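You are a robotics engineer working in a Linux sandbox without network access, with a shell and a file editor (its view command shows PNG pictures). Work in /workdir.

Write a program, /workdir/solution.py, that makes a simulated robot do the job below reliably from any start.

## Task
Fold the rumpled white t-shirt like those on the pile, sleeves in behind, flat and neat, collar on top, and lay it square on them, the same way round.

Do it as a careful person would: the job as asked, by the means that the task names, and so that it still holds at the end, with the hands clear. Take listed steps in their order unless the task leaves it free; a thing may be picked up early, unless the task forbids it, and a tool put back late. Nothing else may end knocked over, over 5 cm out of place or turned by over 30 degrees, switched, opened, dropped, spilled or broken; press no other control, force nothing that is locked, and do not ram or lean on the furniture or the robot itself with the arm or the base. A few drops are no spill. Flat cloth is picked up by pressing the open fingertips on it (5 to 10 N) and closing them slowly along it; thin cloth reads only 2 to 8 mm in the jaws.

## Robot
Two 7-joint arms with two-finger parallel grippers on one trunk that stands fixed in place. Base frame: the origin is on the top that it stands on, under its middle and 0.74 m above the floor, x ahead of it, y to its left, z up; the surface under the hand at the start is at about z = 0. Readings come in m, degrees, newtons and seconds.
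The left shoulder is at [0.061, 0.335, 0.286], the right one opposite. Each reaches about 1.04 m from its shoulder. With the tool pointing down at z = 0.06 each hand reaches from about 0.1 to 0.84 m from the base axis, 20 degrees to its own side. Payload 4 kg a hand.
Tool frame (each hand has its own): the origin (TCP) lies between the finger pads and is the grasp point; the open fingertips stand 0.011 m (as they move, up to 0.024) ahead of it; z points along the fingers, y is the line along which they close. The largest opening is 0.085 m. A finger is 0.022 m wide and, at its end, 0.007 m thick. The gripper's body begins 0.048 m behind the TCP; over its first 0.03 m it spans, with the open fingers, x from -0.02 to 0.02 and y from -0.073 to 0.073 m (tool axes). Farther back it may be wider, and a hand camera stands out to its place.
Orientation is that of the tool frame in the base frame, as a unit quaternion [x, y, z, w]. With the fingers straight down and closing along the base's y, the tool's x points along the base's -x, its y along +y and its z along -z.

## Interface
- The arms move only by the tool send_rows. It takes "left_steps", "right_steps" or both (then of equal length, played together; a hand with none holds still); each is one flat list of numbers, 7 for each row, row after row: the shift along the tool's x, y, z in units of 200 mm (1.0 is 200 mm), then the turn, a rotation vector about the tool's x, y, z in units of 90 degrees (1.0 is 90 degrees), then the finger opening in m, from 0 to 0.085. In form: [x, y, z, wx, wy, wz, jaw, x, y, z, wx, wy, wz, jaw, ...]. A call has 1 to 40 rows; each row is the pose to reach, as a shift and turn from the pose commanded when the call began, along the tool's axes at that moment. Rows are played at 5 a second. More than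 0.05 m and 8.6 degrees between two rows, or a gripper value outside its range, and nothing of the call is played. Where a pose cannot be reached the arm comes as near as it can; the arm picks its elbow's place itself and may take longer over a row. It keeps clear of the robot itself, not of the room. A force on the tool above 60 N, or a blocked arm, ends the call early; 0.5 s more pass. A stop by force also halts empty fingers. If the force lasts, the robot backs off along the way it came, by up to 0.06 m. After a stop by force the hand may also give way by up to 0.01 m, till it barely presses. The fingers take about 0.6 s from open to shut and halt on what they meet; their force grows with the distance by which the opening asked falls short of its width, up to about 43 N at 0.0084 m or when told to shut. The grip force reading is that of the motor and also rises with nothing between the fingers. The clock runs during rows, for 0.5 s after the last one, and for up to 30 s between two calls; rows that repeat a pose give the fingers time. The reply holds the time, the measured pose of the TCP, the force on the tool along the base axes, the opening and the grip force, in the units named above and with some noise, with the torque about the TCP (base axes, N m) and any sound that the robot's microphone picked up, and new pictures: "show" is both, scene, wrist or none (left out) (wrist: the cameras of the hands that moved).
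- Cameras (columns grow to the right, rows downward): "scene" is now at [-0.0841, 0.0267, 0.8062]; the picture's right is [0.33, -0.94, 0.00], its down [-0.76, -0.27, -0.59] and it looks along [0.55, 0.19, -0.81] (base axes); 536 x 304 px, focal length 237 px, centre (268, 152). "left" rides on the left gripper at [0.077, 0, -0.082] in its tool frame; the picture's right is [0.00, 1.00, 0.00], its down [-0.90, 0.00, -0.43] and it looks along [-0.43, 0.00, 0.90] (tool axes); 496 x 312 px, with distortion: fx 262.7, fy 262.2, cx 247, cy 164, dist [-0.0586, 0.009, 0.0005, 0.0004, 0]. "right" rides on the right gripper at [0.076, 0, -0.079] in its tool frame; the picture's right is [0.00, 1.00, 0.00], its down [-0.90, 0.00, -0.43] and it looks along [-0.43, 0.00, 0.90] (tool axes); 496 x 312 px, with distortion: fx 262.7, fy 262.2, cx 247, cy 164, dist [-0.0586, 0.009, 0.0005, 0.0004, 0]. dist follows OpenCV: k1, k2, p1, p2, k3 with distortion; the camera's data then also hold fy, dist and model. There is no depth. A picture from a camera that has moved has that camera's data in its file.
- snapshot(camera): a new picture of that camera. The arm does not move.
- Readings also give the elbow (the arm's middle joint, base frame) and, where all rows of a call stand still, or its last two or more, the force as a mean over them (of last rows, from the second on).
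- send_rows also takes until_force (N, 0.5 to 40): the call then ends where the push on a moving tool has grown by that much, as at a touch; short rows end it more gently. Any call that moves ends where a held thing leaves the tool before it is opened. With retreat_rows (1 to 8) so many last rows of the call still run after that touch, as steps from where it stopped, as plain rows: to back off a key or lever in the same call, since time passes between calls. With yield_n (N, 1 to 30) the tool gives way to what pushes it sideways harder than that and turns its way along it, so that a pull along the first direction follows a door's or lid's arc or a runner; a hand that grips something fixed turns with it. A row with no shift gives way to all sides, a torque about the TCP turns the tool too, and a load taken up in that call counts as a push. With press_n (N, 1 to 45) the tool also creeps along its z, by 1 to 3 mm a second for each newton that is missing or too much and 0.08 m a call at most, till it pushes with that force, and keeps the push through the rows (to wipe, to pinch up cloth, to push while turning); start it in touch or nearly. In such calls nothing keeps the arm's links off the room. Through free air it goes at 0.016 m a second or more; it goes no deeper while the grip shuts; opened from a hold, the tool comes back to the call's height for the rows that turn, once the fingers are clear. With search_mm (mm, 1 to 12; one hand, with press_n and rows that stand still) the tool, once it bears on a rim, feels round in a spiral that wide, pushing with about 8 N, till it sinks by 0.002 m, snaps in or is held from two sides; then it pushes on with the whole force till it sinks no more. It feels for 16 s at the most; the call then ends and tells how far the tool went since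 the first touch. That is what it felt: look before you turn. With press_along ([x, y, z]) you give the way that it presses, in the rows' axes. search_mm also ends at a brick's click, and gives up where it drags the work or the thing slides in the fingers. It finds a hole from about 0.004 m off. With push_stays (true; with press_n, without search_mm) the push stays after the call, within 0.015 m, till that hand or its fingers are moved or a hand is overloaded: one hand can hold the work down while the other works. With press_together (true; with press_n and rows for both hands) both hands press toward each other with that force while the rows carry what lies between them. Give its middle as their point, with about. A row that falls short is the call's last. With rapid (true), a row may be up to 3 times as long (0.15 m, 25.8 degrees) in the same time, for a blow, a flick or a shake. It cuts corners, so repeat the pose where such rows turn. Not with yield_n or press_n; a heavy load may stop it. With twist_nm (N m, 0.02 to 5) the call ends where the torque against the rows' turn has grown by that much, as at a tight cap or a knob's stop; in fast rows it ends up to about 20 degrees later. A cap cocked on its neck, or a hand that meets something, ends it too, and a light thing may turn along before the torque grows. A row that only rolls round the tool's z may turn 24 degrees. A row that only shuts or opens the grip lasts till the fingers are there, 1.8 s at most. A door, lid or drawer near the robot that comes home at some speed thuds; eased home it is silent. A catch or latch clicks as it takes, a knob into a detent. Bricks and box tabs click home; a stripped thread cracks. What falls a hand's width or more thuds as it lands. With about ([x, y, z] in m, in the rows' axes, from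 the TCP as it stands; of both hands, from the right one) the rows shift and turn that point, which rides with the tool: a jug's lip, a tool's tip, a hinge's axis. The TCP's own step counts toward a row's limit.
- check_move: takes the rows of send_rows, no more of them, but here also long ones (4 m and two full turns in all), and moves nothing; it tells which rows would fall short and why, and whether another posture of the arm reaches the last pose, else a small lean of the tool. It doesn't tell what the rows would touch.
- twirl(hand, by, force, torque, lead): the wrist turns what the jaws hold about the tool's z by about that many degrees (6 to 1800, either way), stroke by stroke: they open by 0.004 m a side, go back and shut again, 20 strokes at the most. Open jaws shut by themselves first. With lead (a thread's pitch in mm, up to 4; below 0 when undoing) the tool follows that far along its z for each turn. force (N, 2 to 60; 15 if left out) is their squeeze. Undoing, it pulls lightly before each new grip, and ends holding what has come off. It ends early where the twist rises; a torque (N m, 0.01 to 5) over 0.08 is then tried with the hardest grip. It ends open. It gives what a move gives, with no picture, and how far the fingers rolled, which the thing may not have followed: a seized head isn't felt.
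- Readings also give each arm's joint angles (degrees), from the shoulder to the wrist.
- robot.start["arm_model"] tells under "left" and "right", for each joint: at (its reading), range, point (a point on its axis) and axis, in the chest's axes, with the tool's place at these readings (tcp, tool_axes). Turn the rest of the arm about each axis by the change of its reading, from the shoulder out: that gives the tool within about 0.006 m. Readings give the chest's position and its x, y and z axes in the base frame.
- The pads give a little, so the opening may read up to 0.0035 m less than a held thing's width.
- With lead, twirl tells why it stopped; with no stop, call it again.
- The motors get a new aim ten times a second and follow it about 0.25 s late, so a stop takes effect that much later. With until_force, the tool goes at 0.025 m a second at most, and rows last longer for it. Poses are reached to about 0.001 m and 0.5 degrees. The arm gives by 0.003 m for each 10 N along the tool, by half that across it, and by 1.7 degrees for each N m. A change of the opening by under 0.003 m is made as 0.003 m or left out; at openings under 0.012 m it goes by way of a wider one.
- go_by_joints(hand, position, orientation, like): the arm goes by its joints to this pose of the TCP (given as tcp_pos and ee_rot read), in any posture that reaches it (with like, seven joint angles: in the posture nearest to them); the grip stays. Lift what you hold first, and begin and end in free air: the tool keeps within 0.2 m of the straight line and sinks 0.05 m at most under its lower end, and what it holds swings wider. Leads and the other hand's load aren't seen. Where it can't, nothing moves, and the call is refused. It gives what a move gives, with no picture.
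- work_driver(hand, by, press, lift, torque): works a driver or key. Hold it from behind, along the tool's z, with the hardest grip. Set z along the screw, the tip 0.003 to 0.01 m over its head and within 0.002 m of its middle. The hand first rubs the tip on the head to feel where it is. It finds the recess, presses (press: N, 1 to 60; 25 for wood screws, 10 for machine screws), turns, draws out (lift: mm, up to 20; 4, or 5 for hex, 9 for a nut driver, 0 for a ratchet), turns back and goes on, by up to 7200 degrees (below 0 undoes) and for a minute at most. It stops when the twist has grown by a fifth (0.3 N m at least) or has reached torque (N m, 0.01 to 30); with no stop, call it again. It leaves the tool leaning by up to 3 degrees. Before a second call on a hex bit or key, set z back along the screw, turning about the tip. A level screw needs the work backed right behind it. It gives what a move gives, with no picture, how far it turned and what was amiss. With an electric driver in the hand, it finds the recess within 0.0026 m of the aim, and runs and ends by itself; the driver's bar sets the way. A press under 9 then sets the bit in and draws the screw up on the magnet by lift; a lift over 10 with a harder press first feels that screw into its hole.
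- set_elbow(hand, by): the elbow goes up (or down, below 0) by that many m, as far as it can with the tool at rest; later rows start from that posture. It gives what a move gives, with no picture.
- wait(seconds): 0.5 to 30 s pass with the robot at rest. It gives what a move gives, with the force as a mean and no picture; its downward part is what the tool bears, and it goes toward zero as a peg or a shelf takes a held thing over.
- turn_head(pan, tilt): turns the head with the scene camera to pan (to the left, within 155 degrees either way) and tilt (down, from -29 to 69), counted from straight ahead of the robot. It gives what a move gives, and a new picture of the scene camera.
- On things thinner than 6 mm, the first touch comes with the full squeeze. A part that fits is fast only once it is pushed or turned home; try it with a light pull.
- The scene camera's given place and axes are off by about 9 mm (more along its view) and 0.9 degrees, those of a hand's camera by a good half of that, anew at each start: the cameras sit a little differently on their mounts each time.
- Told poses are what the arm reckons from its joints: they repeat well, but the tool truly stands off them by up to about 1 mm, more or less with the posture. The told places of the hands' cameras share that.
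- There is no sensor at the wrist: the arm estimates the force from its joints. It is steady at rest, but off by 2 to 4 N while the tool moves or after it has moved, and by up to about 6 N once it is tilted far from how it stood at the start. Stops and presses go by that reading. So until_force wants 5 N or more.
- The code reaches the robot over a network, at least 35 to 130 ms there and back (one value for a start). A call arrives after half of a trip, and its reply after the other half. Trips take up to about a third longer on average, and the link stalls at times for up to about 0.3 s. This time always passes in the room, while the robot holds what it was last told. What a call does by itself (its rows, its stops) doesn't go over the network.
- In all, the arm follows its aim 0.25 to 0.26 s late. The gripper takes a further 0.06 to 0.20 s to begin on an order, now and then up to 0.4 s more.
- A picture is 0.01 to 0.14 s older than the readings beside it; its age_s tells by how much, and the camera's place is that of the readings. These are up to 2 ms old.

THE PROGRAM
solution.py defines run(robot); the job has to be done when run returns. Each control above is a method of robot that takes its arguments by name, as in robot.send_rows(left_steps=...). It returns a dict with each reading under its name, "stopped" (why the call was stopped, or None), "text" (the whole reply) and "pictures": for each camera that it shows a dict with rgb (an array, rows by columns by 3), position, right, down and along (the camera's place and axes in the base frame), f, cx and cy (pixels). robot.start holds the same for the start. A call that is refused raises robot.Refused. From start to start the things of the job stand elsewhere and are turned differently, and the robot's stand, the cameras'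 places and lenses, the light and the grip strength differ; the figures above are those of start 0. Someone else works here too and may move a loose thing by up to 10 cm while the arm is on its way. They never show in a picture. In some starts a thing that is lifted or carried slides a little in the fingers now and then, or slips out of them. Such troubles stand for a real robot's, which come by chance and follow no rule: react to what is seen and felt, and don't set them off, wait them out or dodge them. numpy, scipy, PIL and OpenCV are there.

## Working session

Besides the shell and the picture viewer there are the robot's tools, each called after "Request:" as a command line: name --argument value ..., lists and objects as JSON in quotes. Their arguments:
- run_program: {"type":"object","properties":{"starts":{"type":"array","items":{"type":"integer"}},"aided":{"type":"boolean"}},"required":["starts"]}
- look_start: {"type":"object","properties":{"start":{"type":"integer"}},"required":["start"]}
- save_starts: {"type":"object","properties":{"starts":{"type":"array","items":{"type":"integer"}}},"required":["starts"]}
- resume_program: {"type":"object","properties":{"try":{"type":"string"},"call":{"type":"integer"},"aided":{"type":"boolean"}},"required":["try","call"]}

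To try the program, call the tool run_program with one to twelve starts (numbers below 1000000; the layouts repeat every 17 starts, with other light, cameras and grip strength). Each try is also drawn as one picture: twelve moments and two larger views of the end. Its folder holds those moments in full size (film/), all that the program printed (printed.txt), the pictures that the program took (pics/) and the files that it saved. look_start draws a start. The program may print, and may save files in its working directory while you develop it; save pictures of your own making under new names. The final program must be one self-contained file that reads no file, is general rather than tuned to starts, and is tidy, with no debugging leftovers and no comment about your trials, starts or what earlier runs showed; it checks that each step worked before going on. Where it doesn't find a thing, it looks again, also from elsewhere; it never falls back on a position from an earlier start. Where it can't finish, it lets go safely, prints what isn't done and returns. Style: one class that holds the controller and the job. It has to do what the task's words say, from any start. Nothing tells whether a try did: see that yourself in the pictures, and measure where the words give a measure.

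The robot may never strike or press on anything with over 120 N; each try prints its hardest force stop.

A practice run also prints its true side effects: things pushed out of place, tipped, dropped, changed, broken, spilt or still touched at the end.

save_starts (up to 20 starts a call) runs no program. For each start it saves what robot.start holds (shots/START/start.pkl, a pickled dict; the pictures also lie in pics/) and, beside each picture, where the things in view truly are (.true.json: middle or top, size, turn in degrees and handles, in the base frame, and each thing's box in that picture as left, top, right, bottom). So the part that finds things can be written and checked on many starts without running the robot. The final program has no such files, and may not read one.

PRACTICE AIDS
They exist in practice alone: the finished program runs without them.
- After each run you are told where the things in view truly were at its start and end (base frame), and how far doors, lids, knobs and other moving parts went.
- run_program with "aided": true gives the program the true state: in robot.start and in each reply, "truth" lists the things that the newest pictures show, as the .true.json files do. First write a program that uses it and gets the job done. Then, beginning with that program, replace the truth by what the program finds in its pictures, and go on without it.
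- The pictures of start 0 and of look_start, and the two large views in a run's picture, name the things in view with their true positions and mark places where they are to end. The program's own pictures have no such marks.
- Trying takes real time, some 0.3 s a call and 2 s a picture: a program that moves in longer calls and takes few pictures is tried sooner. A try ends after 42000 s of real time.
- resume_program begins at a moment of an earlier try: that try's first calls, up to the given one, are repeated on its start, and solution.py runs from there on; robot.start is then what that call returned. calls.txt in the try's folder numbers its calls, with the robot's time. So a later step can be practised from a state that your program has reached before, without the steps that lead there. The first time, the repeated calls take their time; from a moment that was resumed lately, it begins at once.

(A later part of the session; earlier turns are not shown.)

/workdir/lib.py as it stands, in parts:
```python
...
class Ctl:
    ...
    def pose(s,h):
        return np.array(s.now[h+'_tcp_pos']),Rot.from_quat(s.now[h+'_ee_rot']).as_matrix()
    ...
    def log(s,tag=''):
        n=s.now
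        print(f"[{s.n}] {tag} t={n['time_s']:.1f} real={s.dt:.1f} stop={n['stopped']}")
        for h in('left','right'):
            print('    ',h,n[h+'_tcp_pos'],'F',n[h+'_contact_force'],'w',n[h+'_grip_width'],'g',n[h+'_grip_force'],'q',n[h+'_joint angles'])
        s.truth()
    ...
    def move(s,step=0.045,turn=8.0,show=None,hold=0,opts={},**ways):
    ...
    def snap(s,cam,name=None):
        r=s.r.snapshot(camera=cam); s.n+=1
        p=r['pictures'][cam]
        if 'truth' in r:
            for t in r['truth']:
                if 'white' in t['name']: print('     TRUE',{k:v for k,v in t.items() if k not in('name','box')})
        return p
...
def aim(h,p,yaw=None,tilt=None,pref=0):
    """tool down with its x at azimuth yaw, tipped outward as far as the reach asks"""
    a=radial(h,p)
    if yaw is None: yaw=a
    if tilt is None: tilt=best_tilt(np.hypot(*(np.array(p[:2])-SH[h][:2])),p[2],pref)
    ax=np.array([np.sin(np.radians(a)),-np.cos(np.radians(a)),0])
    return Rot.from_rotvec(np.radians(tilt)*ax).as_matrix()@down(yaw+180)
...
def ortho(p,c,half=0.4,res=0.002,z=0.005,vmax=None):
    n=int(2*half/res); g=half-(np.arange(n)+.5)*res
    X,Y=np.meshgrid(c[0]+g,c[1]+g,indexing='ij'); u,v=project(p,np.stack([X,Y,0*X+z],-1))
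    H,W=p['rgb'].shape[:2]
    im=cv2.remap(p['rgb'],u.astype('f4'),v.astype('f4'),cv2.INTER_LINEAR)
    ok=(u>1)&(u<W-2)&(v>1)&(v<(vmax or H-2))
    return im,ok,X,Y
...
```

```bash
cd /workdir; for s in 37 105; do echo == $s; grep -v TRUE runs/007_start$s/log.txt | sed 's/ q .*//' | awk '/^\[/{printf "\n%s",$0;next}{printf " |%s",$0}' | sed 's/  */ /g' | cut -c1-250; done
```

```text
== 37
 |variant 2 0.03 False True 0.025
[3] look t=7.4 real=4.3 stop=None | left [0.4203, 0.2999, 0.3003] F [1.6, -0.1, -0.8] w 0.0853 g 0.1 | right [0.2188, -0.1122, 0.3291] F [-0.5, -0.3, -1.1] w 0.0853 g 0.1 |pinch right [ 0.168 -0.022] 1.4210854715202004e-14
[4] above t=11.8 real=40.6 stop=None | left [0.4206, 0.2995, 0.3002] F [1.5, -0.2, -0.9] w 0.0853 g 0.1 | right [0.1676, -0.0222, 0.04] F [-1.1, -0.1, -0.2] w 0.0299 g 0.0
[5] pressed t=12.8 real=62.3 stop=None | left [0.4206, 0.2995, 0.3001] F [1.5, -0.2, -0.8] w 0.0853 g 0.1 | right [0.1676, -0.0213, 0.0353] F [-0.4, -0.5, -0.7] w 0.0299 g 0.0
[6] pinched t=20.8 real=373.4 stop=None | left [0.4206, 0.2995, 0.3001] F [1.6, -0.1, -0.8] w 0.0853 g 0.1 | right [0.1679, -0.0214, 0.0263] F [-1.8, -1.7, 6.5] w 0.0044 g 2.7
[7] hang t=25.5 real=160.3 stop=None | left [0.4206, 0.2995, 0.3001] F [1.6, -0.1, -0.6] w 0.0853 g 0.0 | right [0.3985, -0.0802, 0.678] F [-1.4, -0.3, -2.1] w 0.0024 g 21.6 |dist [0.33955101 0.47585511 0.44976293 0.0362752 ]
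[8] drag t=30.3 real=210.1 stop=None | left [0.4205, 0.2995, 0.3002] F [1.2, -0.1, -0.1] w 0.0853 g 0.0 | right [0.4403, -0.359, 0.2496] F [-0.5, 0.8, -0.7] w 0.0024 g 21.7
[9] look t=32.2 real=100.1 stop=None | left [0.4247, 0.0425, 0.3307] F [0.6, -1.3, -2.4] w 0.0853 g 0.0 | right [0.4403, -0.3591, 0.2496] F [-0.4, 0.8, -0.6] w 0.0024 g 21.3 |tip [ 0.385 -0.011] [0.1047553 0.99449803] |pinch left [ 0.38238112 -0.0358
[10] above t=34.9 real=132.8 stop=None | left [0.3838, -0.0352, 0.0318] F [1.1, -0.3, -1.1] w 0.0303 g 0.1 | right [0.4413, -0.3591, 0.2496] F [-1.1, 0.0, -0.5] w 0.0024 g 21.5
[11] pressed t=35.9 real=47.8 stop=None | left [0.3839, -0.0354, 0.0262] F [0.4, 0.0, 0.8] w 0.0303 g 0.0 | right [0.4414, -0.3591, 0.2496] F [-1.1, -0.3, -0.5] w 0.0024 g 21.2
[12] pinched t=43.5 real=323.2 stop=None | left [0.3837, -0.0363, 0.026] F [-0.4, 0.5, 8.3] w 0.0027 g 4.2 | right [0.4413, -0.3591, 0.2497] F [-1.1, -0.2, -0.5] w 0.0024 g 22.1
[13] spread t=49.9 real=217.0 stop=None | left [0.4498, 0.097, 0.4972] F [-1.6, -0.2, -0.6] w 0.002 g 2.5 | right [0.4499, -0.2963, 0.4993] F [-0.2, -0.5, -1.0] w 0.0024 g 21.8
[14] stretch t=52.1 real=63.3 stop=stopped in row 3 (right hand): the force on the tool changed by as much as was asked; the commanded pose now lies on the row's line, as far along as the tool got | left [0.4504, 0.1231, 0.4985] F [-1.0, -2.2, -2.0] 
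[15] laid t=56.7 real=210.8 stop=None | left [0.619, 0.1174, 0.0496] F [0.2, -0.9, -1.4] w 0.002 g 3.1 | right [0.6192, -0.3166, 0.0492] F [-1.4, 2.3, -0.1] w 0.0024 g 21.5
[16] look t=61.2 real=245.9 stop=None | left [0.401, -0.0005, 0.3812] F [-0.8, -0.7, -1.7] w 0.0853 g 0.0 | right [0.6192, -0.3166, 0.0494] F [-2.3, 1.6, -0.9] w 0.0024 g 21.8 |tip [ 0.383 -0.017] [-0.85174327 0.52395935] |pinch left [ 0.40429358 -0.
[17] above t=64.8 real=192.2 stop=None | left [0.4043, -0.0313, 0.0313] F [0.1, 0.1, -0.4] w 0.0299 g 0.1 | right [0.6193, -0.3166, 0.0494] F [-2.2, 1.5, -1.5] w 0.0024 g 21.9
[18] pressed t=65.9 real=61.9 stop=None | left [0.4044, -0.0311, 0.0257] F [0.4, 0.6, 1.1] w 0.0299 g 0.2 | right [0.6192, -0.3166, 0.0494] F [-2.2, 1.7, -1.5] w 0.0024 g 21.7
[19] pinched t=69.2 real=192.4 stop=None | left [0.4051, -0.0318, 0.0259] F [0.9, 0.0, 7.2] w 0.0031 g 21.9 | right [0.6193, -0.3166, 0.0495] F [-2.1, 1.4, -1.3] w 0.0024 g 21.8
[20] spread t=74.0 real=231.8 stop=None | left [0.4489, 0.0965, 0.5469] F [-0.6, -2.0, -2.1] w 0.0031 g 22.0 | right [0.4485, -0.3009, 0.5494] F [0.7, 2.1, -0.4] w 0.0024 g 21.9
[21] stretch t=76.0 real=74.8 stop=stopped in row 2 (right hand): the force on the tool changed by as much as was asked; the commanded pose now lies on the row's line, as far along as the tool got | left [0.4487, 0.1184, 0.5479] F [-1.2, -2.8, -1.8] 
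[22] laid t=80.9 real=151.7 stop=None | left [0.6285, 0.1166, 0.0406] F [0.0, -3.1, 1.2] w 0.0027 g 22.0 | right [0.6307, -0.3157, 0.0421] F [-0.2, 2.7, -1.6] w 0.0024 g 21.1
[24] look t=87.9 real=16.1 stop=None | left [0.3744, -0.0455, 0.48] F [0.2, -0.3, -2.5] w 0.083 g 0.0 | right [0.4499, -0.5491, 0.301] F [-0.8, 1.1, -0.8] w 0.05 g 0.2
== 105
 |variant 6 0.03 False False 0.015
[3] look t=7.3 real=4.7 stop=None | left [0.4202, 0.3005, 0.2999] F [-0.1, -2.0, 1.3] w 0.0853 g 0.1 | right [0.2189, -0.113, 0.3303] F [1.9, -2.5, 3.7] w 0.0853 g 0.1 |pinch right [ 0.168 -0.037] 0.0
[4] above t=9.9 real=36.6 stop=None | left [0.4204, 0.3, 0.2997] F [-0.2, -2.1, 1.1] w 0.0853 g 0.0 | right [0.1682, -0.0359, 0.0391] F [1.9, -0.8, 1.8] w 0.0304 g 0.1
[5] pressed t=10.9 real=59.1 stop=None | left [0.4204, 0.3, 0.2997] F [-0.1, -2.2, 1.0] w 0.0853 g 0.0 | right [0.1684, -0.0367, 0.0279] F [1.3, -1.8, 11.1] w 0.0307 g 0.7
[6] pinched t=18.1 real=358.6 stop=None | left [0.4204, 0.3, 0.2997] F [0.0, -2.2, 1.1] w 0.0853 g 0.0 | right [0.1677, -0.0374, 0.0278] F [0.3, -2.6, 19.6] w 0.0068 g 5.0
[7] hang t=22.6 real=155.3 stop=None | left [0.4204, 0.2999, 0.2997] F [-0.3, -2.2, 1.1] w 0.0853 g 0.0 | right [0.4006, -0.0827, 0.6738] F [0.8, -1.8, 2.7] w 0.0037 g 30.3 |dist [0.3440635 0.48929469 0.45044677 0.02994478]
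[8] drag t=27.4 real=215.1 stop=None | left [0.4204, 0.2999, 0.2997] F [-0.2, -1.8, 1.0] w 0.0853 g 0.1 | right [0.4399, -0.3596, 0.25] F [0.6, 0.0, 1.5] w 0.0037 g 30.6
[9] look t=29.9 real=143.0 stop=None | left [0.4263, 0.0445, 0.3297] F [-1.1, -1.4, 1.3] w 0.0853 g 0.0 | right [0.4406, -0.3592, 0.2497] F [0.9, 1.0, 2.4] w 0.0037 g 30.7 |tip [ 0.515 -0.027] [0.16812869 0.98576506] |pinch left [ 0.51247807 -0.04178
[10] above t=33.5 real=172.7 stop=None | left [0.5124, -0.0422, 0.0327] F [-1.9, 0.9, 0.5] w 0.0304 g 0.0 | right [0.4405, -0.3592, 0.2497] F [0.8, 1.0, 2.4] w 0.0037 g 30.5
[11] pressed t=34.5 real=40.6 stop=None | left [0.5131, -0.0419, 0.0262] F [-1.6, -0.5, 1.8] w 0.0304 g 0.2 | right [0.4405, -0.3592, 0.2498] F [0.8, 1.0, 2.4] w 0.0037 g 30.8
[12] pinched t=36.9 real=104.3 stop=None | left [0.5126, -0.0419, 0.0264] F [-0.5, -1.8, 5.1] w 0.0031 g 30.8 | right [0.4405, -0.3592, 0.2497] F [0.9, 1.0, 2.4] w 0.0037 g 30.4
[13] spread t=43.3 real=279.9 stop=None | left [0.4528, 0.1017, 0.4984] F [-1.7, -2.6, -0.2] w 0.0028 g 31.2 | right [0.45, -0.3037, 0.4998] F [-0.2, 1.2, 2.3] w 0.0037 g 30.8
[14] stretch t=45.1 real=66.8 stop=stopped in row 2 (right hand): the force on the tool changed by as much as was asked; the commanded pose now lies on the row's line, as far along as the tool got | left [0.4514, 0.1213, 0.4983] F [-1.1, -3.7, 0.4] w
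[15] laid t=48.9 real=168.1 stop=None | left [0.6184, 0.1143, 0.0505] F [0.6, -3.3, 1.8] w 0.0028 g 30.7 | right [0.621, -0.3164, 0.0505] F [-0.3, 1.1, 1.8] w 0.0037 g 30.9
[16] look t=53.5 real=251.3 stop=None | left [0.3981, -0.0013, 0.3782] F [-1.2, -0.3, 1.2] w 0.0853 g 0.0 | right [0.6212, -0.3174, 0.0506] F [0.9, -0.3, 3.2] w 0.0037 g 30.4 |tip [0.323 0.007] [-0.92022913 0.39138005] |pinch left [0.33680344 0.00112
[17] above t=56.0 real=132.6 stop=None | left [0.3362, 0.0001, 0.032] F [-1.0, -0.2, 1.1] w 0.0304 g 0.0 | right [0.6212, -0.3174, 0.0507] F [1.0, -0.3, 3.1] w 0.0037 g 30.4
[18] pressed t=57.0 real=54.4 stop=None | left [0.3376, 0.0011, 0.0262] F [-1.8, 0.2, 4.2] w 0.0304 g 0.3 | right [0.6212, -0.3173, 0.0506] F [1.0, -0.3, 3.1] w 0.0037 g 30.9
[19] pinched t=59.6 real=178.2 stop=None | left [0.3376, 0.0008, 0.0267] F [-0.9, 0.5, 6.5] w 0.0028 g 30.7 | right [0.6212, -0.3174, 0.0507] F [0.8, -0.3, 3.2] w 0.0037 g 31.0
[20] spread t=64.2 real=260.5 stop=None | left [0.4516, 0.0969, 0.5468] F [-1.5, -1.0, 0.7] w 0.0025 g 30.9 | right [0.4504, -0.303, 0.5505] F [0.6, -0.5, 1.8] w 0.0031 g 30.2
[21] stretch t=66.8 real=113.6 stop=stopped in row 3 (right hand): the force on the tool changed by as much as was asked; the commanded pose now lies on the row's line, as far along as the tool got | left [0.4501, 0.1338, 0.5475] F [-0.6, -3.1, 0.2] 
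[22] laid t=71.4 real=172.0 stop=None | left [0.6291, 0.1289, 0.0415] F [-2.1, -2.7, 2.3] w 0.0025 g 31.2 | right [0.629, -0.3303, 0.0403] F [-1.1, 1.3, 2.7] w 0.0031 g 31.1
[24] look t=77.5 real=12.9 stop=None | left [0.3744, -0.0464, 0.4807] F [-1.7, 0.4, 0.4] w 0.0853 g 0.2 | right [0.4504, -0.5506, 0.301] F [1.8, 0.9, 0.6] w 0.0496 g 0.1
```

```bash
cd /workdir; cat > tools/sheet.py <<'E'
import sys,glob,cv2,numpy as np,os
# sheet.py out scale cols files...
out,sc,cols=sys.argv[1],float(sys.argv[2]),int(sys.argv[3]); T=[]
for f in sys.argv[4:]:
    im=cv2.imread(f)
    if im is None: continue
    im=cv2.resize(im,None,fx=sc,fy=sc,interpolation=cv2.INTER_AREA if sc<1 else cv2.INTER_CUBIC)
    cv2.putText(im,f.replace('runs/','').replace('pics/','').replace('start','').replace('.png',''),(3,12),0,0.42,(0,0,255),1); T.append(im)
H=max(t.shape[0] for t in T); W=max(t.shape[1] for t in T)
T=[cv2.copyMakeBorder(t,0,H-t.shape[0],0,W-t.shape[1],0) for t in T]
while len(T)%cols: T.append(T[0]*0)
cv2.imwrite(out,np.vstack([np.hstack(T[i:i+cols]) for i in range(0,len(T),cols)]))
E
python3 tools/sheet.py view/a.png 0.7 5 $(ls runs/007_start37/pics/*.png | tail -n +4)
```

```text
(no output)
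```

View /workdir/view/a.png

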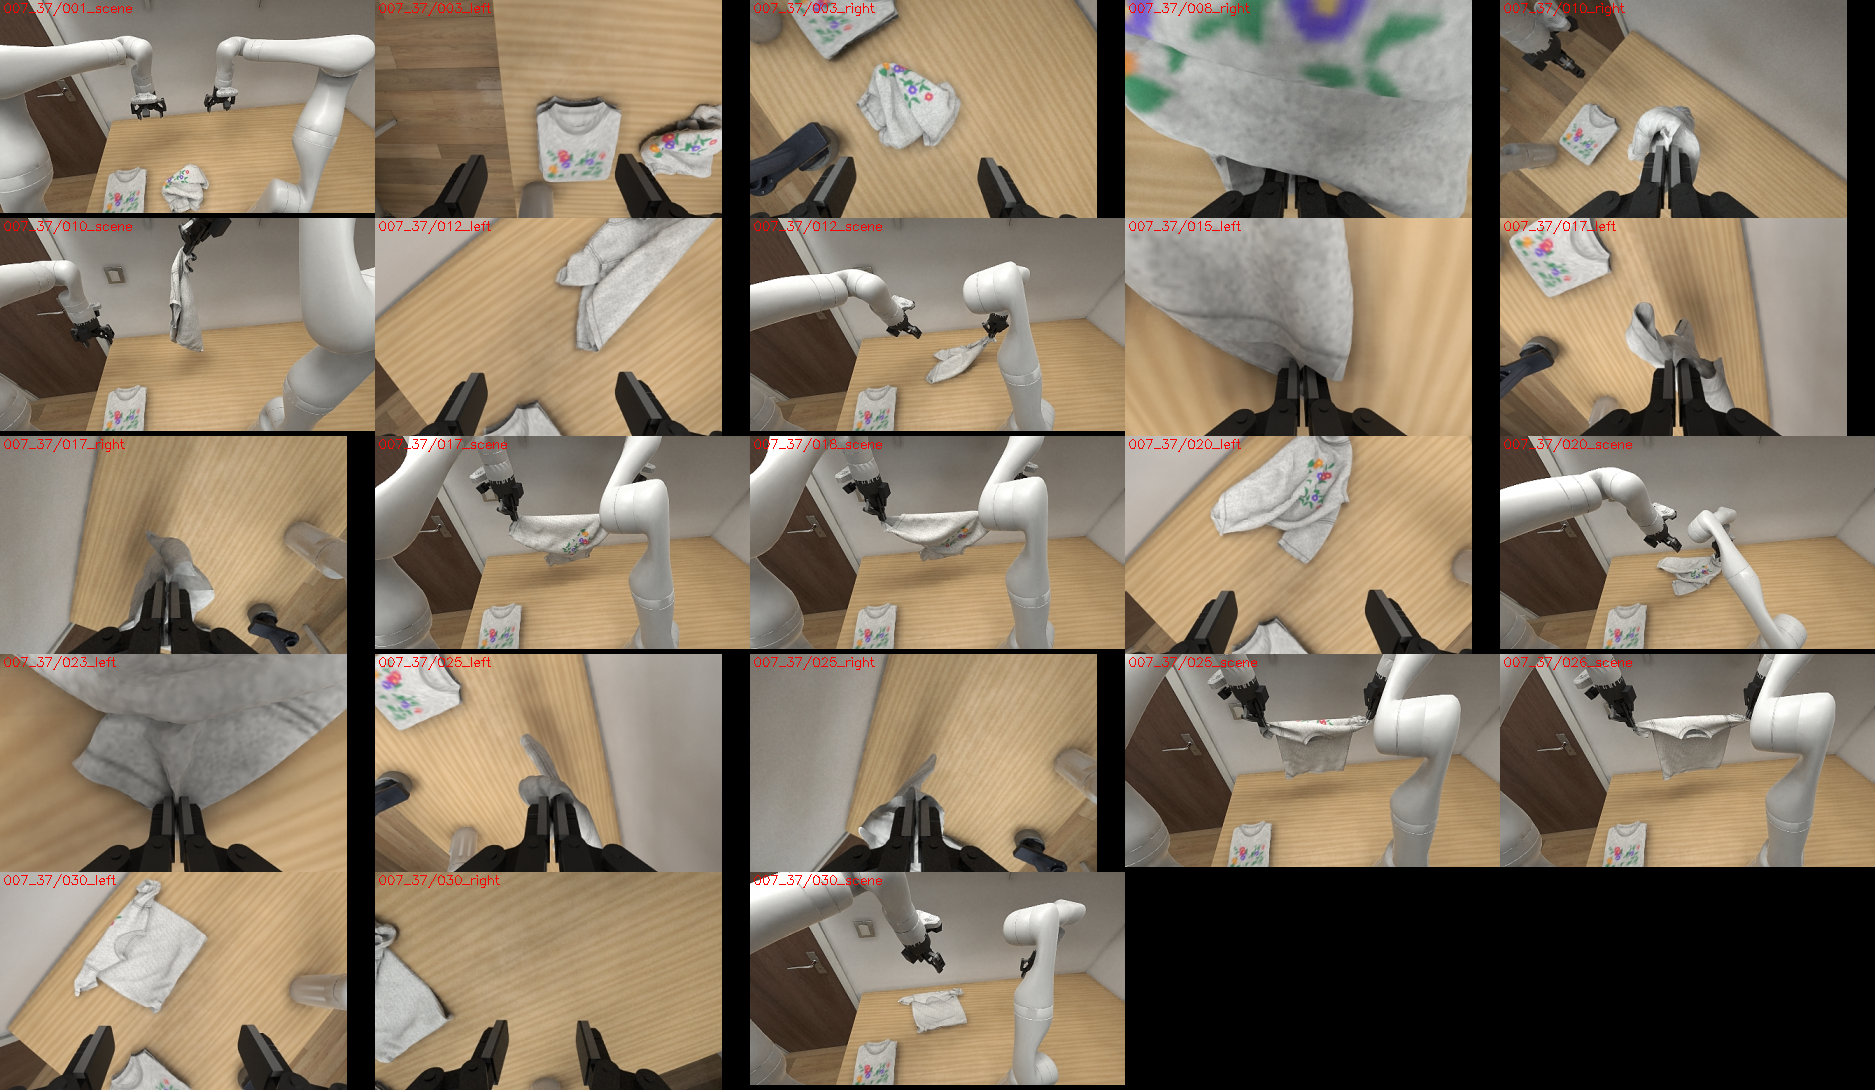

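```bash
cd /workdir; cat > tools/ld.py <<'E'
import json,cv2,numpy as np,glob
def load(f):
    d=json.load(open(f[:-4]+'.json')); d={k:(np.array(v) if isinstance(v,list) else v) for k,v in d.items()}
    d['rgb']=cv2.imread(f)[...,::-1].copy(); return d
E
cat > tools/a1.py <<'E'
import sys; sys.path+=['.','tools']
from lib import *; from ld import *
rows=[]
for s in [3,37,54,71,88,105,122,139,156,173,190]:
    d=f'runs/007_start{s}/pics/'; L=sorted(glob.glob(d+'*_left.png')); S=sorted(glob.glob(d+'*_scene.png'))
    T=[]
    T.append(cv2.resize(load(S[2])['rgb'][:230,170:330],None,fx=0.87,fy=0.87)[:200])
    for f,c in [(L[2],(0.45,-0.1)),(L[5],(0.45,-0.1)),(L[-1],(0.5,-0.15))]:
        im,ok,X,Y=ortho(load(f),c,0.3,0.003); T.append(im)
    T.insert(2,load(S[5])['rgb'][40:240,130:360]); T.insert(4,load(S[-2])['rgb'][40:240,130:360])
    r=np.hstack(T).copy(); cv2.putText(r,str(s),(3,15),0,0.6,(255,0,0),2); rows.append(r)
cv2.imwrite('view/a.png',np.vstack(rows[:6])[...,::-1]); cv2.imwrite('view/b.png',np.vstack(rows[6:])[...,::-1])
E
python3 tools/a1.py; for s in 3 20 37 54 71 88 105 122 139 156 173 190; do echo -n "$s: "; head -1 runs/007_start$s/log.txt | tr '\n' ' '; grep -E '^(dist|S )' runs/007_start$s/log.txt | tr '\n' ' '; grep -A2 -E '^\[.*(pinched|hang|spread)' runs/007_start$s/log.txt | grep -E '^ +(left|right)' | sed -E 's/ *(l|r)[a-z]* \[.*, ([-0-9.]*)\] F \[.*, ([-0-9.]*)\] w ([0-9.]*) g ([0-9.]*).*/\1 \4 \5;/' | grep -v ' 0.08' | tr '\n' ' ' ; echo; done | cut -c1-330
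```

```text
3: variant 0 0.03 False True 0.015 dist [0.34658673 0.49226696 0.46169163 0.03735987] S 0.48010519084331965 S 0.5840008430711929 r 0.0019 29.9; r 0.0019 29.5; l 0.006 4.0; r 0.0019 29.8; l 0.0024 29.4; r 0.0019 29.9; l 0.0024 30.0; r 0.0019 29.9; l 0.0 23.9; r 0.0019 30.2; l 0.0 22.9; r 0.0019 29.7; 
20: variant 1 0.05 False True 0.015 dist [0.18074784 0.26463518 0.34839572 0.0409143 ] r 0.0071 4.0; r 0.0031 35.4; 
37: variant 2 0.03 False True 0.025 dist [0.33955101 0.47585511 0.44976293 0.0362752 ] S 0.4302029761805282 S 0.4239021075365212 r 0.0044 2.7; r 0.0024 21.6; l 0.0027 4.2; r 0.0024 22.1; l 0.002 2.5; r 0.0024 21.8; l 0.002 2.6; r 0.0024 21.4; l 0.0031 21.9; r 0.0024 21.8; l 0.0031 22.0; r 0.0024 21.9; l 0.0027 21.6; r 0.0024 21.
54: variant 3 0.05 False True 0.025 dist [0.16880252 0.23283662 0.34325193 0.01952153] S 0.3689020447978885 S 0.5855010158192907 r 0.0043 31.6; r 0.004 31.2; l 0.0 24.4; r 0.004 30.3; l 0.0 24.6; r 0.004 30.5; l 0.0 23.9; r 0.004 30.3; l 0.0 23.9; r 0.004 30.6; 
71: variant 4 0.03 True True 0.012 dist [0.3073546  0.46479549 0.44456771 0.03811889] S 0.41310172856460176 S 0.5842004339117254 r 0.0024 33.6; r 0.0019 34.0; l 0.0027 33.1; r 0.0019 33.5; l 0.0024 33.9; r 0.0019 34.2; l 0.0024 33.5; r 0.0019 34.1; l 0.0 26.0; r 0.0019 33.9; l 0.0 26.2; r 0.0019 34.0; 
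88: variant 5 0.05 True True 0.012 dist [0.31050235 0.47470255 0.45343986 0.04057228] S 0.40451060773239095 S 0.5848002834277423 r 0.0036 23.7; r 0.0032 23.6; l 0.0032 23.6; r 0.0032 23.8; l 0.0032 23.9; r 0.0032 23.7; l 0.0032 23.8; r 0.0032 23.9; l 0.0 19.4; r 0.0032 23.9; l 0.0 19.2; r 0.0032 24.0; 
105: variant 6 0.03 False False 0.015 dist [0.3440635  0.48929469 0.45044677 0.02994478] S 0.4277030946356712 S 0.4571073288988426 r 0.0068 5.0; r 0.0037 30.3; l 0.0031 30.8; r 0.0037 30.4; l 0.0028 31.2; r 0.0037 30.8; l 0.0028 30.7; r 0.0037 30.9; l 0.0028 30.7; r 0.0037 31.0; l 0.0025 30.9; r 0.0031 30.2; l 0.0025 30.9; r 0.0
122: variant 7 0.05 False False 0.015 dist [0.31838623 0.45568782 0.43743318 0.03632341] S 0.39220002455795605 S 0.42880411219365683 r 0.0084 8.3; r 0.0045 43.8; l 0.0039 14.6; r 0.0045 44.2; l 0.0039 13.8; r 0.0039 43.5; l 0.0039 13.6; r 0.0039 44.4; l 0.0031 28.0; r 0.0039 43.7; l 0.0031 27.8; r 0.0039 43.4; l 0.0031 27.6; r 0
139: variant 8 0.03 False False 0.025 dist [0.32716785 0.47491052 0.43476844 0.04521283] S 0.45970270696510673 S 0.5854001332444889 r 0.0043 19.5; r 0.0039 19.6; l 0.0043 5.2; r 0.0039 19.7; l 0.0039 4.1; r 0.0039 20.1; l 0.0308 0.1; r 0.0039 19.9; l 0.0 16.3; r 0.0039 19.6; 
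156: variant 9 0.05 False False 0.025 dist [0.08683168 0.22092881 0.32768512 0.01998349] S 0.35200002724795537 S 0.19928308379337834 r 0.0061 16.4; r 0.0052 32.8; l 0.0009 0.1; r 0.0052 32.8; l 0.0009 0.1; r 0.0052 32.5; l 0.0052 32.5; r 0.0049 32.8; l 0.0049 32.8; r 0.0049 32.6; l 0.0049 33.0; r 0.0049 33.0; 
173: variant 10 0.03 True False 0.012 dist [0.30541876 0.46727403 0.45170856 0.04614347] S 0.4525047272488269 S 0.45400010660979595 r 0.0058 4.7; r 0.0026 30.2; l 0.0026 30.2; r 0.0026 29.7; l 0.0026 29.8; r 0.0026 30.0; l 0.0026 29.9; r 0.0026 29.8; l 0.0026 30.0; r 0.0026 29.9; l 0.0026 30.3; r 0.0026 30.0; l 0.0026 29.7; r 0.
190: variant 11 0.05 True False 0.012 dist [0.29629188 0.45822514 0.4417842  0.04853741] S 0.42740326626280684 S 0.42010083888680333 r 0.0041 10.4; r 0.0035 10.3; l 0.0032 33.6; r 0.0035 9.7; l 0.0032 34.1; r 0.0035 9.9; l 0.0032 33.9; r 0.0035 9.9; l 0.0029 34.1; r 0.0035 9.5; l 0.0029 33.8; r 0.0035 9.8; l 0.0029 34.0; r 0.003
```

View /workdir/view/a.png

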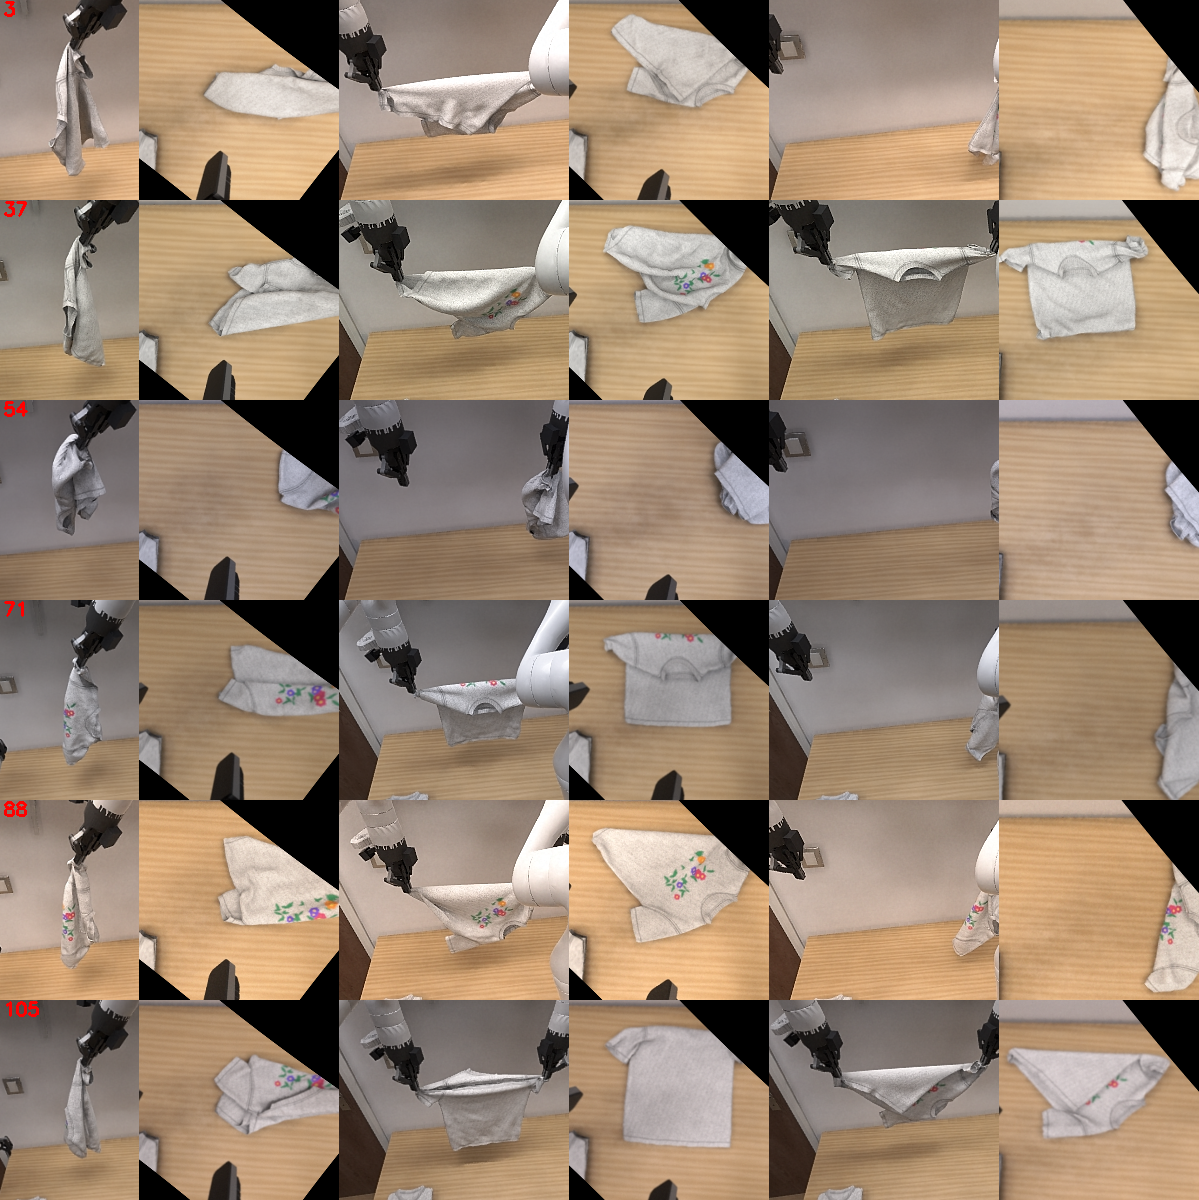

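View /workdir/view/b.png

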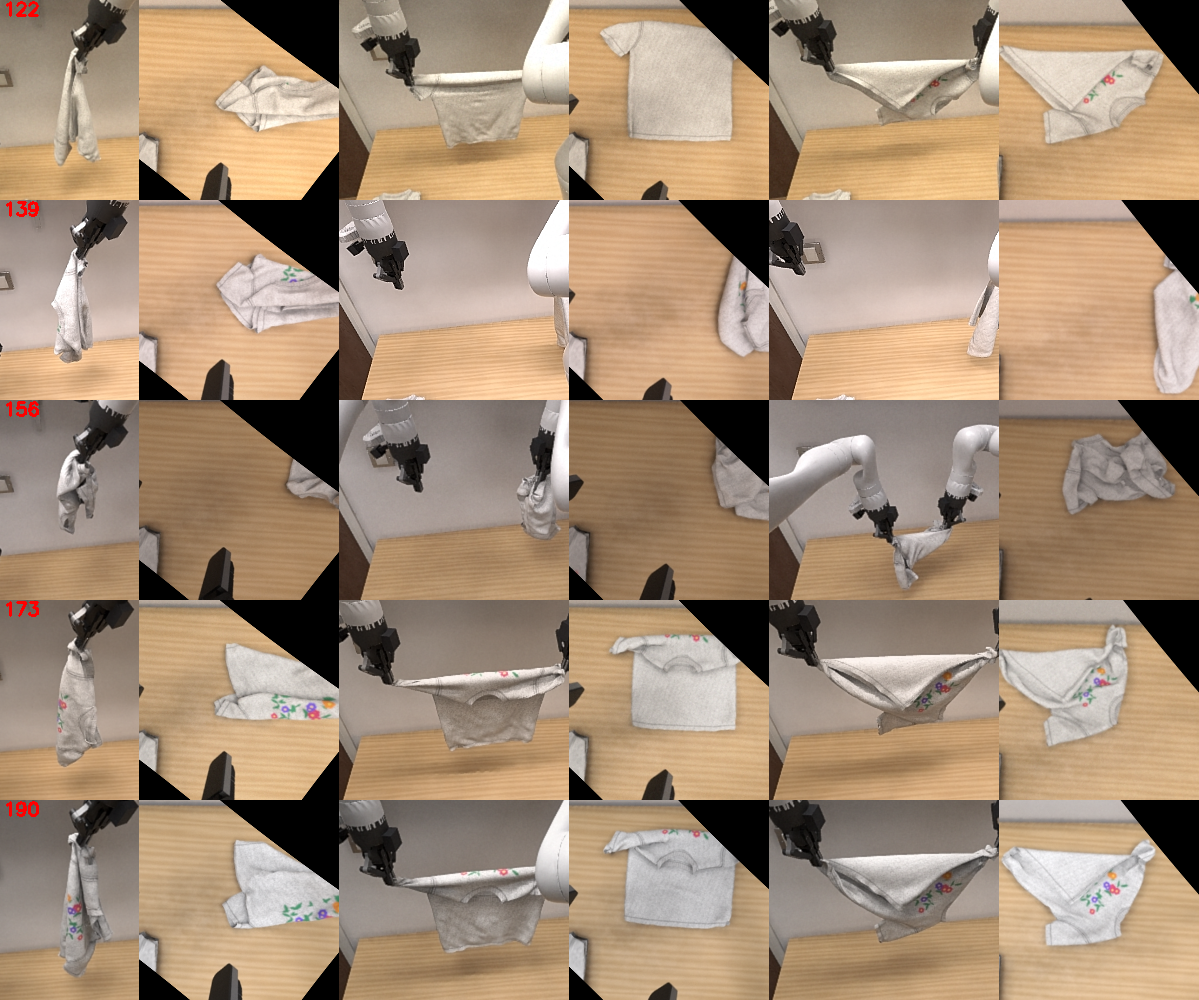

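```bash
cd /workdir
cat > solution.py <<'E'
import sys,os
sys.path.insert(0,'/workdir')
from lib import *
def run(robot):
    sys.stdout=open('log.txt','w',buffering=1)
    c=Ctl(robot)
    def W(h,p,yaw=None,jaw=None,**kw): return (np.array(p),aim(h,p,yaw,**kw),jaw)
    def chk(**ways):
        k={}
        for h,ws in ways.items():
            p,R=c.pose(h); flat=[]
            for q,Q,w in ws: flat+=list(R.T@(q-p)/0.2)+list(Rot.from_matrix(R.T@Q).as_rotvec()/(np.pi/2))+[0.03]
            k[h+'_steps']=[float(x) for x in flat]
        r=robot.check_move(**k); return r
    c.move(left=W('left',[0.40,0.2,0.25],-20,0.03),right=W('right',[0.40,-0.2,0.25],20,0.03),show='both'); c.log()
    r=chk(left=[W('left',[0.3,0.1,0.03],-20)]); print({k:v for k,v in r.items() if k!='pictures'})
    for h,s in (('left',1),('right',-1)):
      for p in [(0.13,0),(0.11,0),(0.09,0),(0.07,0),(0.09,-0.06*s),(0.06,-0.1*s),(0.1,-0.1*s),(0.12,-0.15*s),(0.06,-0.17*s),(0.17,-0.2*s),(0.15,-0.22*s),(0.2,-0.3*s),(0.06,0.1*s),(0.17,0.2*s),(0.2,0.33*s)]:
        for yaw in (0,-70*s):
            r=chk(**{h:[W(h,[p[0]+0.05,p[1],0.15],yaw),W(h,[*p,0.025],yaw)]}); print(h,p,yaw,r['text'][:230].replace('\n',' | '))
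    for d in (0.18,0.15,0.13,0.11,0.09):
        for yl,yr in ((0,0),(70,-70),(-90,90)):
            r=chk(left=[W('left',[0.4,d/2,0.03],yl)],right=[W('right',[0.4,-d/2,0.03],yr)]); print('side',d,yl,r['text'][:230].replace('\n',' | '))
        for yl,yr in ((0,-60),(70,-70),(0,0)):
            r=chk(left=[W('left',[0.4+d/2,0.15,0.03],yl),W('left',[0.4+d/2,0,0.03],yl)],right=[W('right',[0.4-d/2,-0.15,0.03],yr),W('right',[0.4-d/2,0,0.03],yr)]); print('behind',d,yl,yr,r['text'][:230].replace('\n',' | '))
    c.move(left=W('left',[0.3,0.12,0.3],-30,0.085,tilt=-30),show='wrist')
    c.move(left=W('left',[0.2,-0.03,0.3],-70,0.085,tilt=0),right=W('right',[0.45,-0.4,0.25],0),show='wrist')
    c.move(left=W('left',[0.12,0.16,0.3],-90,0.085,tilt=20),show='wrist')
E
cat > tools/a2.py <<'E'
import sys; sys.path+=['.','tools']
from lib import *; from ld import *
T=[]
for s,i,c in [(105,5,(0.5,-0.06)),(122,5,(0.5,-0.06)),(71,5,(0.5,-0.06))]:
    L=sorted(glob.glob(f'runs/007_start{s}/pics/*_left.png'))
    im,ok,X,Y=ortho(load(L[i]),c,0.3,0.001,z=0.004); im=im.copy()
    for k in range(0,600,50):
        for j in range(0,600,50): cv2.circle(im,(k,j),1,(255,0,0),-1)
    T.append(im)
cv2.imwrite('view/a.png',np.hstack(T)[...,::-1])
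E
python3 tools/a2.py
```

```text
(no output)
```

Request:
run_program --starts '[3]' --aided true

```text
start 3: the program ran to its end; ended at 17 s after 95 calls; force stops 0; side effects: none; picture: runs/008_start3/film.png
truly, at the start (base frame, m): white printed t-shirt middle [0.239, -0.056, 0.024], its own corners (two of the hem, then the upper outer ends) [[0.227, -0.027, 0.001], [0.218, -0.051, 0.001], [0.269, -0.101, 0.001], [0.156, -0.052, 0.007]], the middle of its top edge [0.299, -0.046, 0.01], 23% lying open; folded t-shirt middle [0.247, 0.229, 0.031], turned -89.0 degrees; folded t-shirt middle [0.257, 0.233, 0.01], turned -92.0 degrees
truly, at the end (base frame, m): white printed t-shirt middle [0.239, -0.056, 0.024], its own corners (two of the hem, then the upper outer ends) [[0.227, -0.027, 0.001], [0.218, -0.051, 0.001], [0.269, -0.101, 0.001], [0.156, -0.052, 0.007]], the middle of its top edge [0.299, -0.046, 0.01], 23% lying open; folded t-shirt middle [0.247, 0.229, 0.031], turned -89.0 degrees; folded t-shirt middle [0.257, 0.233, 0.01], turned -92.0 degrees
```

```bash
cd /workdir; grep -v TRUE runs/008_start3/log.txt | sed 's/(1 is at the shoulder)//g; s/approached as far as the arm can//' | cut -c1-210 | grep -v '^right' 
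```

```text
[1]  t=4.8 real=14.2 stop=None
     left [0.3999, 0.2, 0.2493] F [1.1, -1.4, -0.5] w 0.03 g 0.1 q [20.9, 11.1, 0.3, 105.3, -0.1, 63.3, -0.4]
     right [0.3999, -0.2002, 0.2501] F [0.1, 0.4, 2.2] w 0.03 g 0.1 q [-1.6, 13.3, -27.4, 104.1, 6.8, 64.3, -8.0]
{'stopped': None, 'text': 'every row is in reach', 'every row is in reach': '', 'truth': [{'name': 'white printed t-shirt', 'centre': [0.239, -0.056, 0.024], 'corners': [[0.135, 0.022, 0.012], [0.232, -0.162, 0
left (0.13, 0) 0 every row is in reach
left (0.13, 0) -70 every row is in reach
left (0.11, 0) 0 every row is in reach
left (0.11, 0) -70 every row is in reach
left (0.09, 0) 0 every row is in reach
left (0.09, 0) -70 left hand would fall short: row 2 (row 2: the arm would meet the robot's body; short by 0.008 m and 0.0 degrees; no clear posture reaches the last pose from here; it does with the tool turned
left (0.07, 0) 0 every row is in reach
left (0.07, 0) -70 left hand would fall short: row 2 (row 2: the arm would meet the robot's body; short by 0.036 m and 0.0 degrees; no clear posture reaches the last pose from here)
left (0.09, -0.06) 0 every row is in reach
left (0.09, -0.06) -70 every row is in reach
left (0.06, -0.1) 0 every row is in reach
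left (0.06, -0.1) -70 every row is in reach
left (0.1, -0.1) 0 every row is in reach
left (0.1, -0.1) -70 every row is in reach
left (0.12, -0.15) 0 every row is in reach
left (0.12, -0.15) -70 every row is in reach
left (0.06, -0.17) 0 every row is in reach
left (0.06, -0.17) -70 every row is in reach
left (0.17, -0.2) 0 every row is in reach
left (0.17, -0.2) -70 every row is in reach
left (0.15, -0.22) 0 every row is in reach
left (0.15, -0.22) -70 every row is in reach
left (0.2, -0.3) 0 every row is in reach
left (0.2, -0.3) -70 every row is in reach
left (0.06, 0.1) 0 every row is in reach
left (0.06, 0.1) -70 every row is in reach
left (0.17, 0.2) 0 every row is in reach
left (0.17, 0.2) -70 every row is in reach
left (0.2, 0.33) 0 every row is in reach
left (0.2, 0.33) -70 every row is in reach
side 0.18 0 every row is in reach
side 0.18 70 every row is in reach
side 0.18 -90 every row is in reach
behind 0.18 0 -60 every row is in reach
behind 0.18 70 -70 every row is in reach
behind 0.18 0 0 every row is in reach
side 0.15 0 every row is in reach
side 0.15 70 every row is in reach
side 0.15 -90 every row is in reach
behind 0.15 0 -60 every row is in reach
behind 0.15 70 -70 every row is in reach
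behind 0.15 0 0 every row is in reach
side 0.13 0 every row is in reach
side 0.13 70 every row is in reach
side 0.13 -90 every row is in reach
behind 0.13 0 -60 every row is in reach
behind 0.13 70 -70 every row is in reach
behind 0.13 0 0 every row is in reach
side 0.11 0 every row is in reach
side 0.11 70 every row is in reach
side 0.11 -90 every row is in reach
behind 0.11 0 -60 every row is in reach
behind 0.11 70 -70 every row is in reach
behind 0.11 0 0 every row is in reach
side 0.09 0 every row is in reach
side 0.09 70 every row is in reach
side 0.09 -90 every row is in reach
behind 0.09 0 -60 left hand would fall short: row 2 (row 2: the arm would meet the other arm; short by 0.014 m and 0.0 degrees; another posture of the arm reaches the last pose)
behind 0.09 70 -70 left hand would fall short: row 2 (row 2: the arm would meet the other arm; short by 0.023 m and 0.0 degrees; another posture of the arm reaches the last pose)
behind 0.09 0 0 left hand would fall short: row 2 (row 2: the arm would meet the other arm; short by 0.014 m and 0.0 degrees; another posture of the arm reaches the last pose)
```

View /workdir/view/a.png

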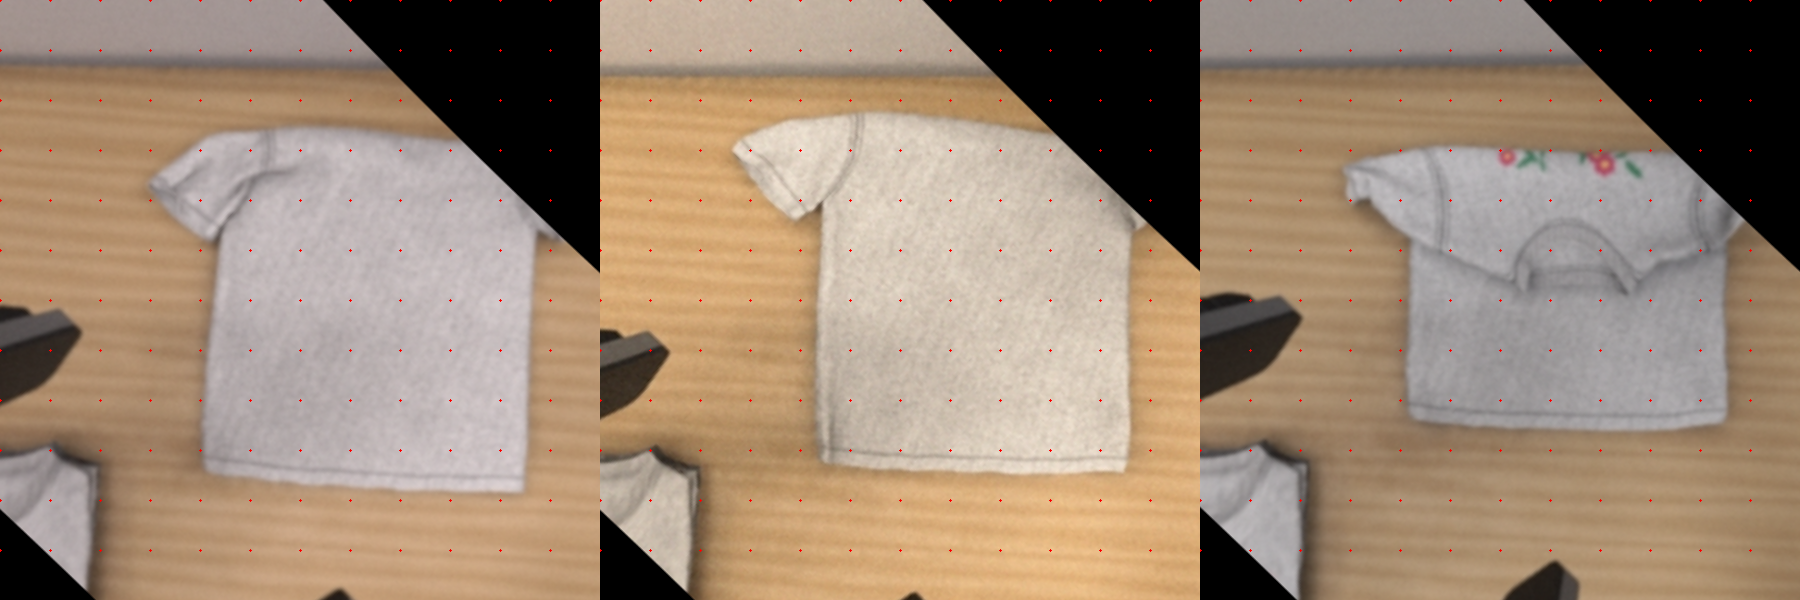

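```bash
cd /workdir; for s in 3 71 88 139 173 190 122; do echo == $s; grep -v TRUE runs/007_start$s/log.txt | grep -A1 -E '^\[.*(pressed|pinched)' | grep -v '^--' | sed 's/ q .*//; s/real.*//' | paste - - | tail -4 | sed 's/  */ /g' | cut -c1-130; done; python3 tools/sheet.py view/a.png 0.62 6 $(for s in 3 71 88 139 173 190; do ls runs/007_start$s/pics/*_left.png | sed -n '4p;7p'; done) $(ls runs/008_start3/pics/*_left.png | tail -3)  $(ls runs/007_start71/pics/*_right.png | sed -n 2,3p)
```

```text
== 3
[11] pressed t=34.6 	 left [0.4677, -0.0101, 0.0269] F [2.1, -1.1, 3.2] w 0.03 g 0.7
[12] pinched t=41.8 	 left [0.4689, -0.0106, 0.0273] F [0.6, -0.6, 6.6] w 0.006 g 4.0
[18] pressed t=64.8 	 left [0.4135, -0.047, 0.298] F [1.3, -1.1, 0.8] w 0.03 g 0.0
[19] pinched t=67.6 	 left [0.4161, -0.0495, 0.2862] F [-0.1, 0.3, 0.2] w 0.0 g 23.9
== 71
[11] pressed t=34.0 	 left [0.4618, -0.0489, 0.0276] F [-0.4, -0.7, 4.2] w 0.03 g 0.1
[12] pinched t=37.1 	 left [0.4634, -0.0499, 0.0278] F [-0.9, -0.5, 8.0] w 0.0027 g 33.1
[18] pressed t=55.3 	 left [0.3973, 0.0003, 0.3056] F [0.0, -0.9, 1.4] w 0.03 g 0.1
[19] pinched t=57.5 	 left [0.3999, -0.0026, 0.2949] F [-0.1, -0.4, 2.5] w 0.0 g 26.0
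== 88
[11] pressed t=31.5 	 left [0.6238, -0.0648, 0.0239] F [1.4, 0.8, 3.5] w 0.0504 g 0.2
[12] pinched t=35.5 	 left [0.6241, -0.066, 0.0262] F [-0.2, -1.8, 5.8] w 0.0032 g 23.6
[18] pressed t=53.7 	 left [0.3895, -0.0045, 0.3273] F [1.9, -0.4, 2.2] w 0.0504 g 0.0
[19] pinched t=55.8 	 left [0.3907, -0.0045, 0.3258] F [4.6, 0.6, 1.0] w 0.0 g 19.4
== 139
[11] pressed t=30.9 	 left [0.4946, -0.059, 0.0269] F [-0.7, 0.9, 6.6] w 0.0308 g 0.5
[12] pinched t=37.9 	 left [0.4936, -0.058, 0.0273] F [-1.6, 0.9, 9.0] w 0.0043 g 5.2
[18] pressed t=57.8 	 left [0.3899, -0.0264, 0.3529] F [1.1, 0.9, -0.1] w 0.0308 g 0.0
[19] pinched t=58.6 	 left [0.3899, -0.0264, 0.3529] F [1.0, 0.8, -0.3] w 0.0308 g 0.1
== 173
[11] pressed t=33.6 	 left [0.4394, -0.0374, 0.0269] F [-0.2, 1.1, 4.0] w 0.0304 g 0.0
[12] pinched t=35.9 	 left [0.4388, -0.0397, 0.0273] F [-0.7, -1.7, 7.1] w 0.0026 g 30.2
[18] pressed t=56.5 	 left [0.3785, -0.0172, 0.0252] F [-1.4, 0.0, 2.1] w 0.0304 g 0.0
[19] pinched t=59.2 	 left [0.379, -0.0172, 0.0256] F [-0.1, -0.2, 3.7] w 0.0026 g 30.0
== 190
[11] pressed t=34.0 	 left [0.4357, -0.0634, 0.0232] F [0.0, 0.5, 4.0] w 0.0505 g 0.7
[12] pinched t=37.6 	 left [0.4361, -0.0647, 0.0267] F [0.0, -0.3, 5.8] w 0.0032 g 33.6
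[18] pressed t=55.9 	 left [0.3929, 0.0022, 0.0231] F [-0.3, 0.6, 4.0] w 0.0505 g 0.4
[19] pinched t=59.2 	 left [0.3933, 0.0032, 0.0266] F [0.3, 0.2, 6.7] w 0.0029 g 34.1
== 122
[11] pressed t=35.9 	 left [0.4451, -0.0459, 0.0223] F [1.8, 1.5, 2.5] w 0.0501 g 0.3
[12] pinched t=47.9 	 left [0.4451, -0.0461, 0.0252] F [2.5, 0.9, 5.0] w 0.0039 g 14.6
[18] pressed t=68.8 	 left [0.3501, -0.0027, 0.0232] F [0.9, -1.2, 2.1] w 0.0507 g 0.6
[19] pinched t=71.7 	 left [0.3518, -0.0027, 0.0264] F [1.3, -0.8, 6.3] w 0.0031 g 28.0
```

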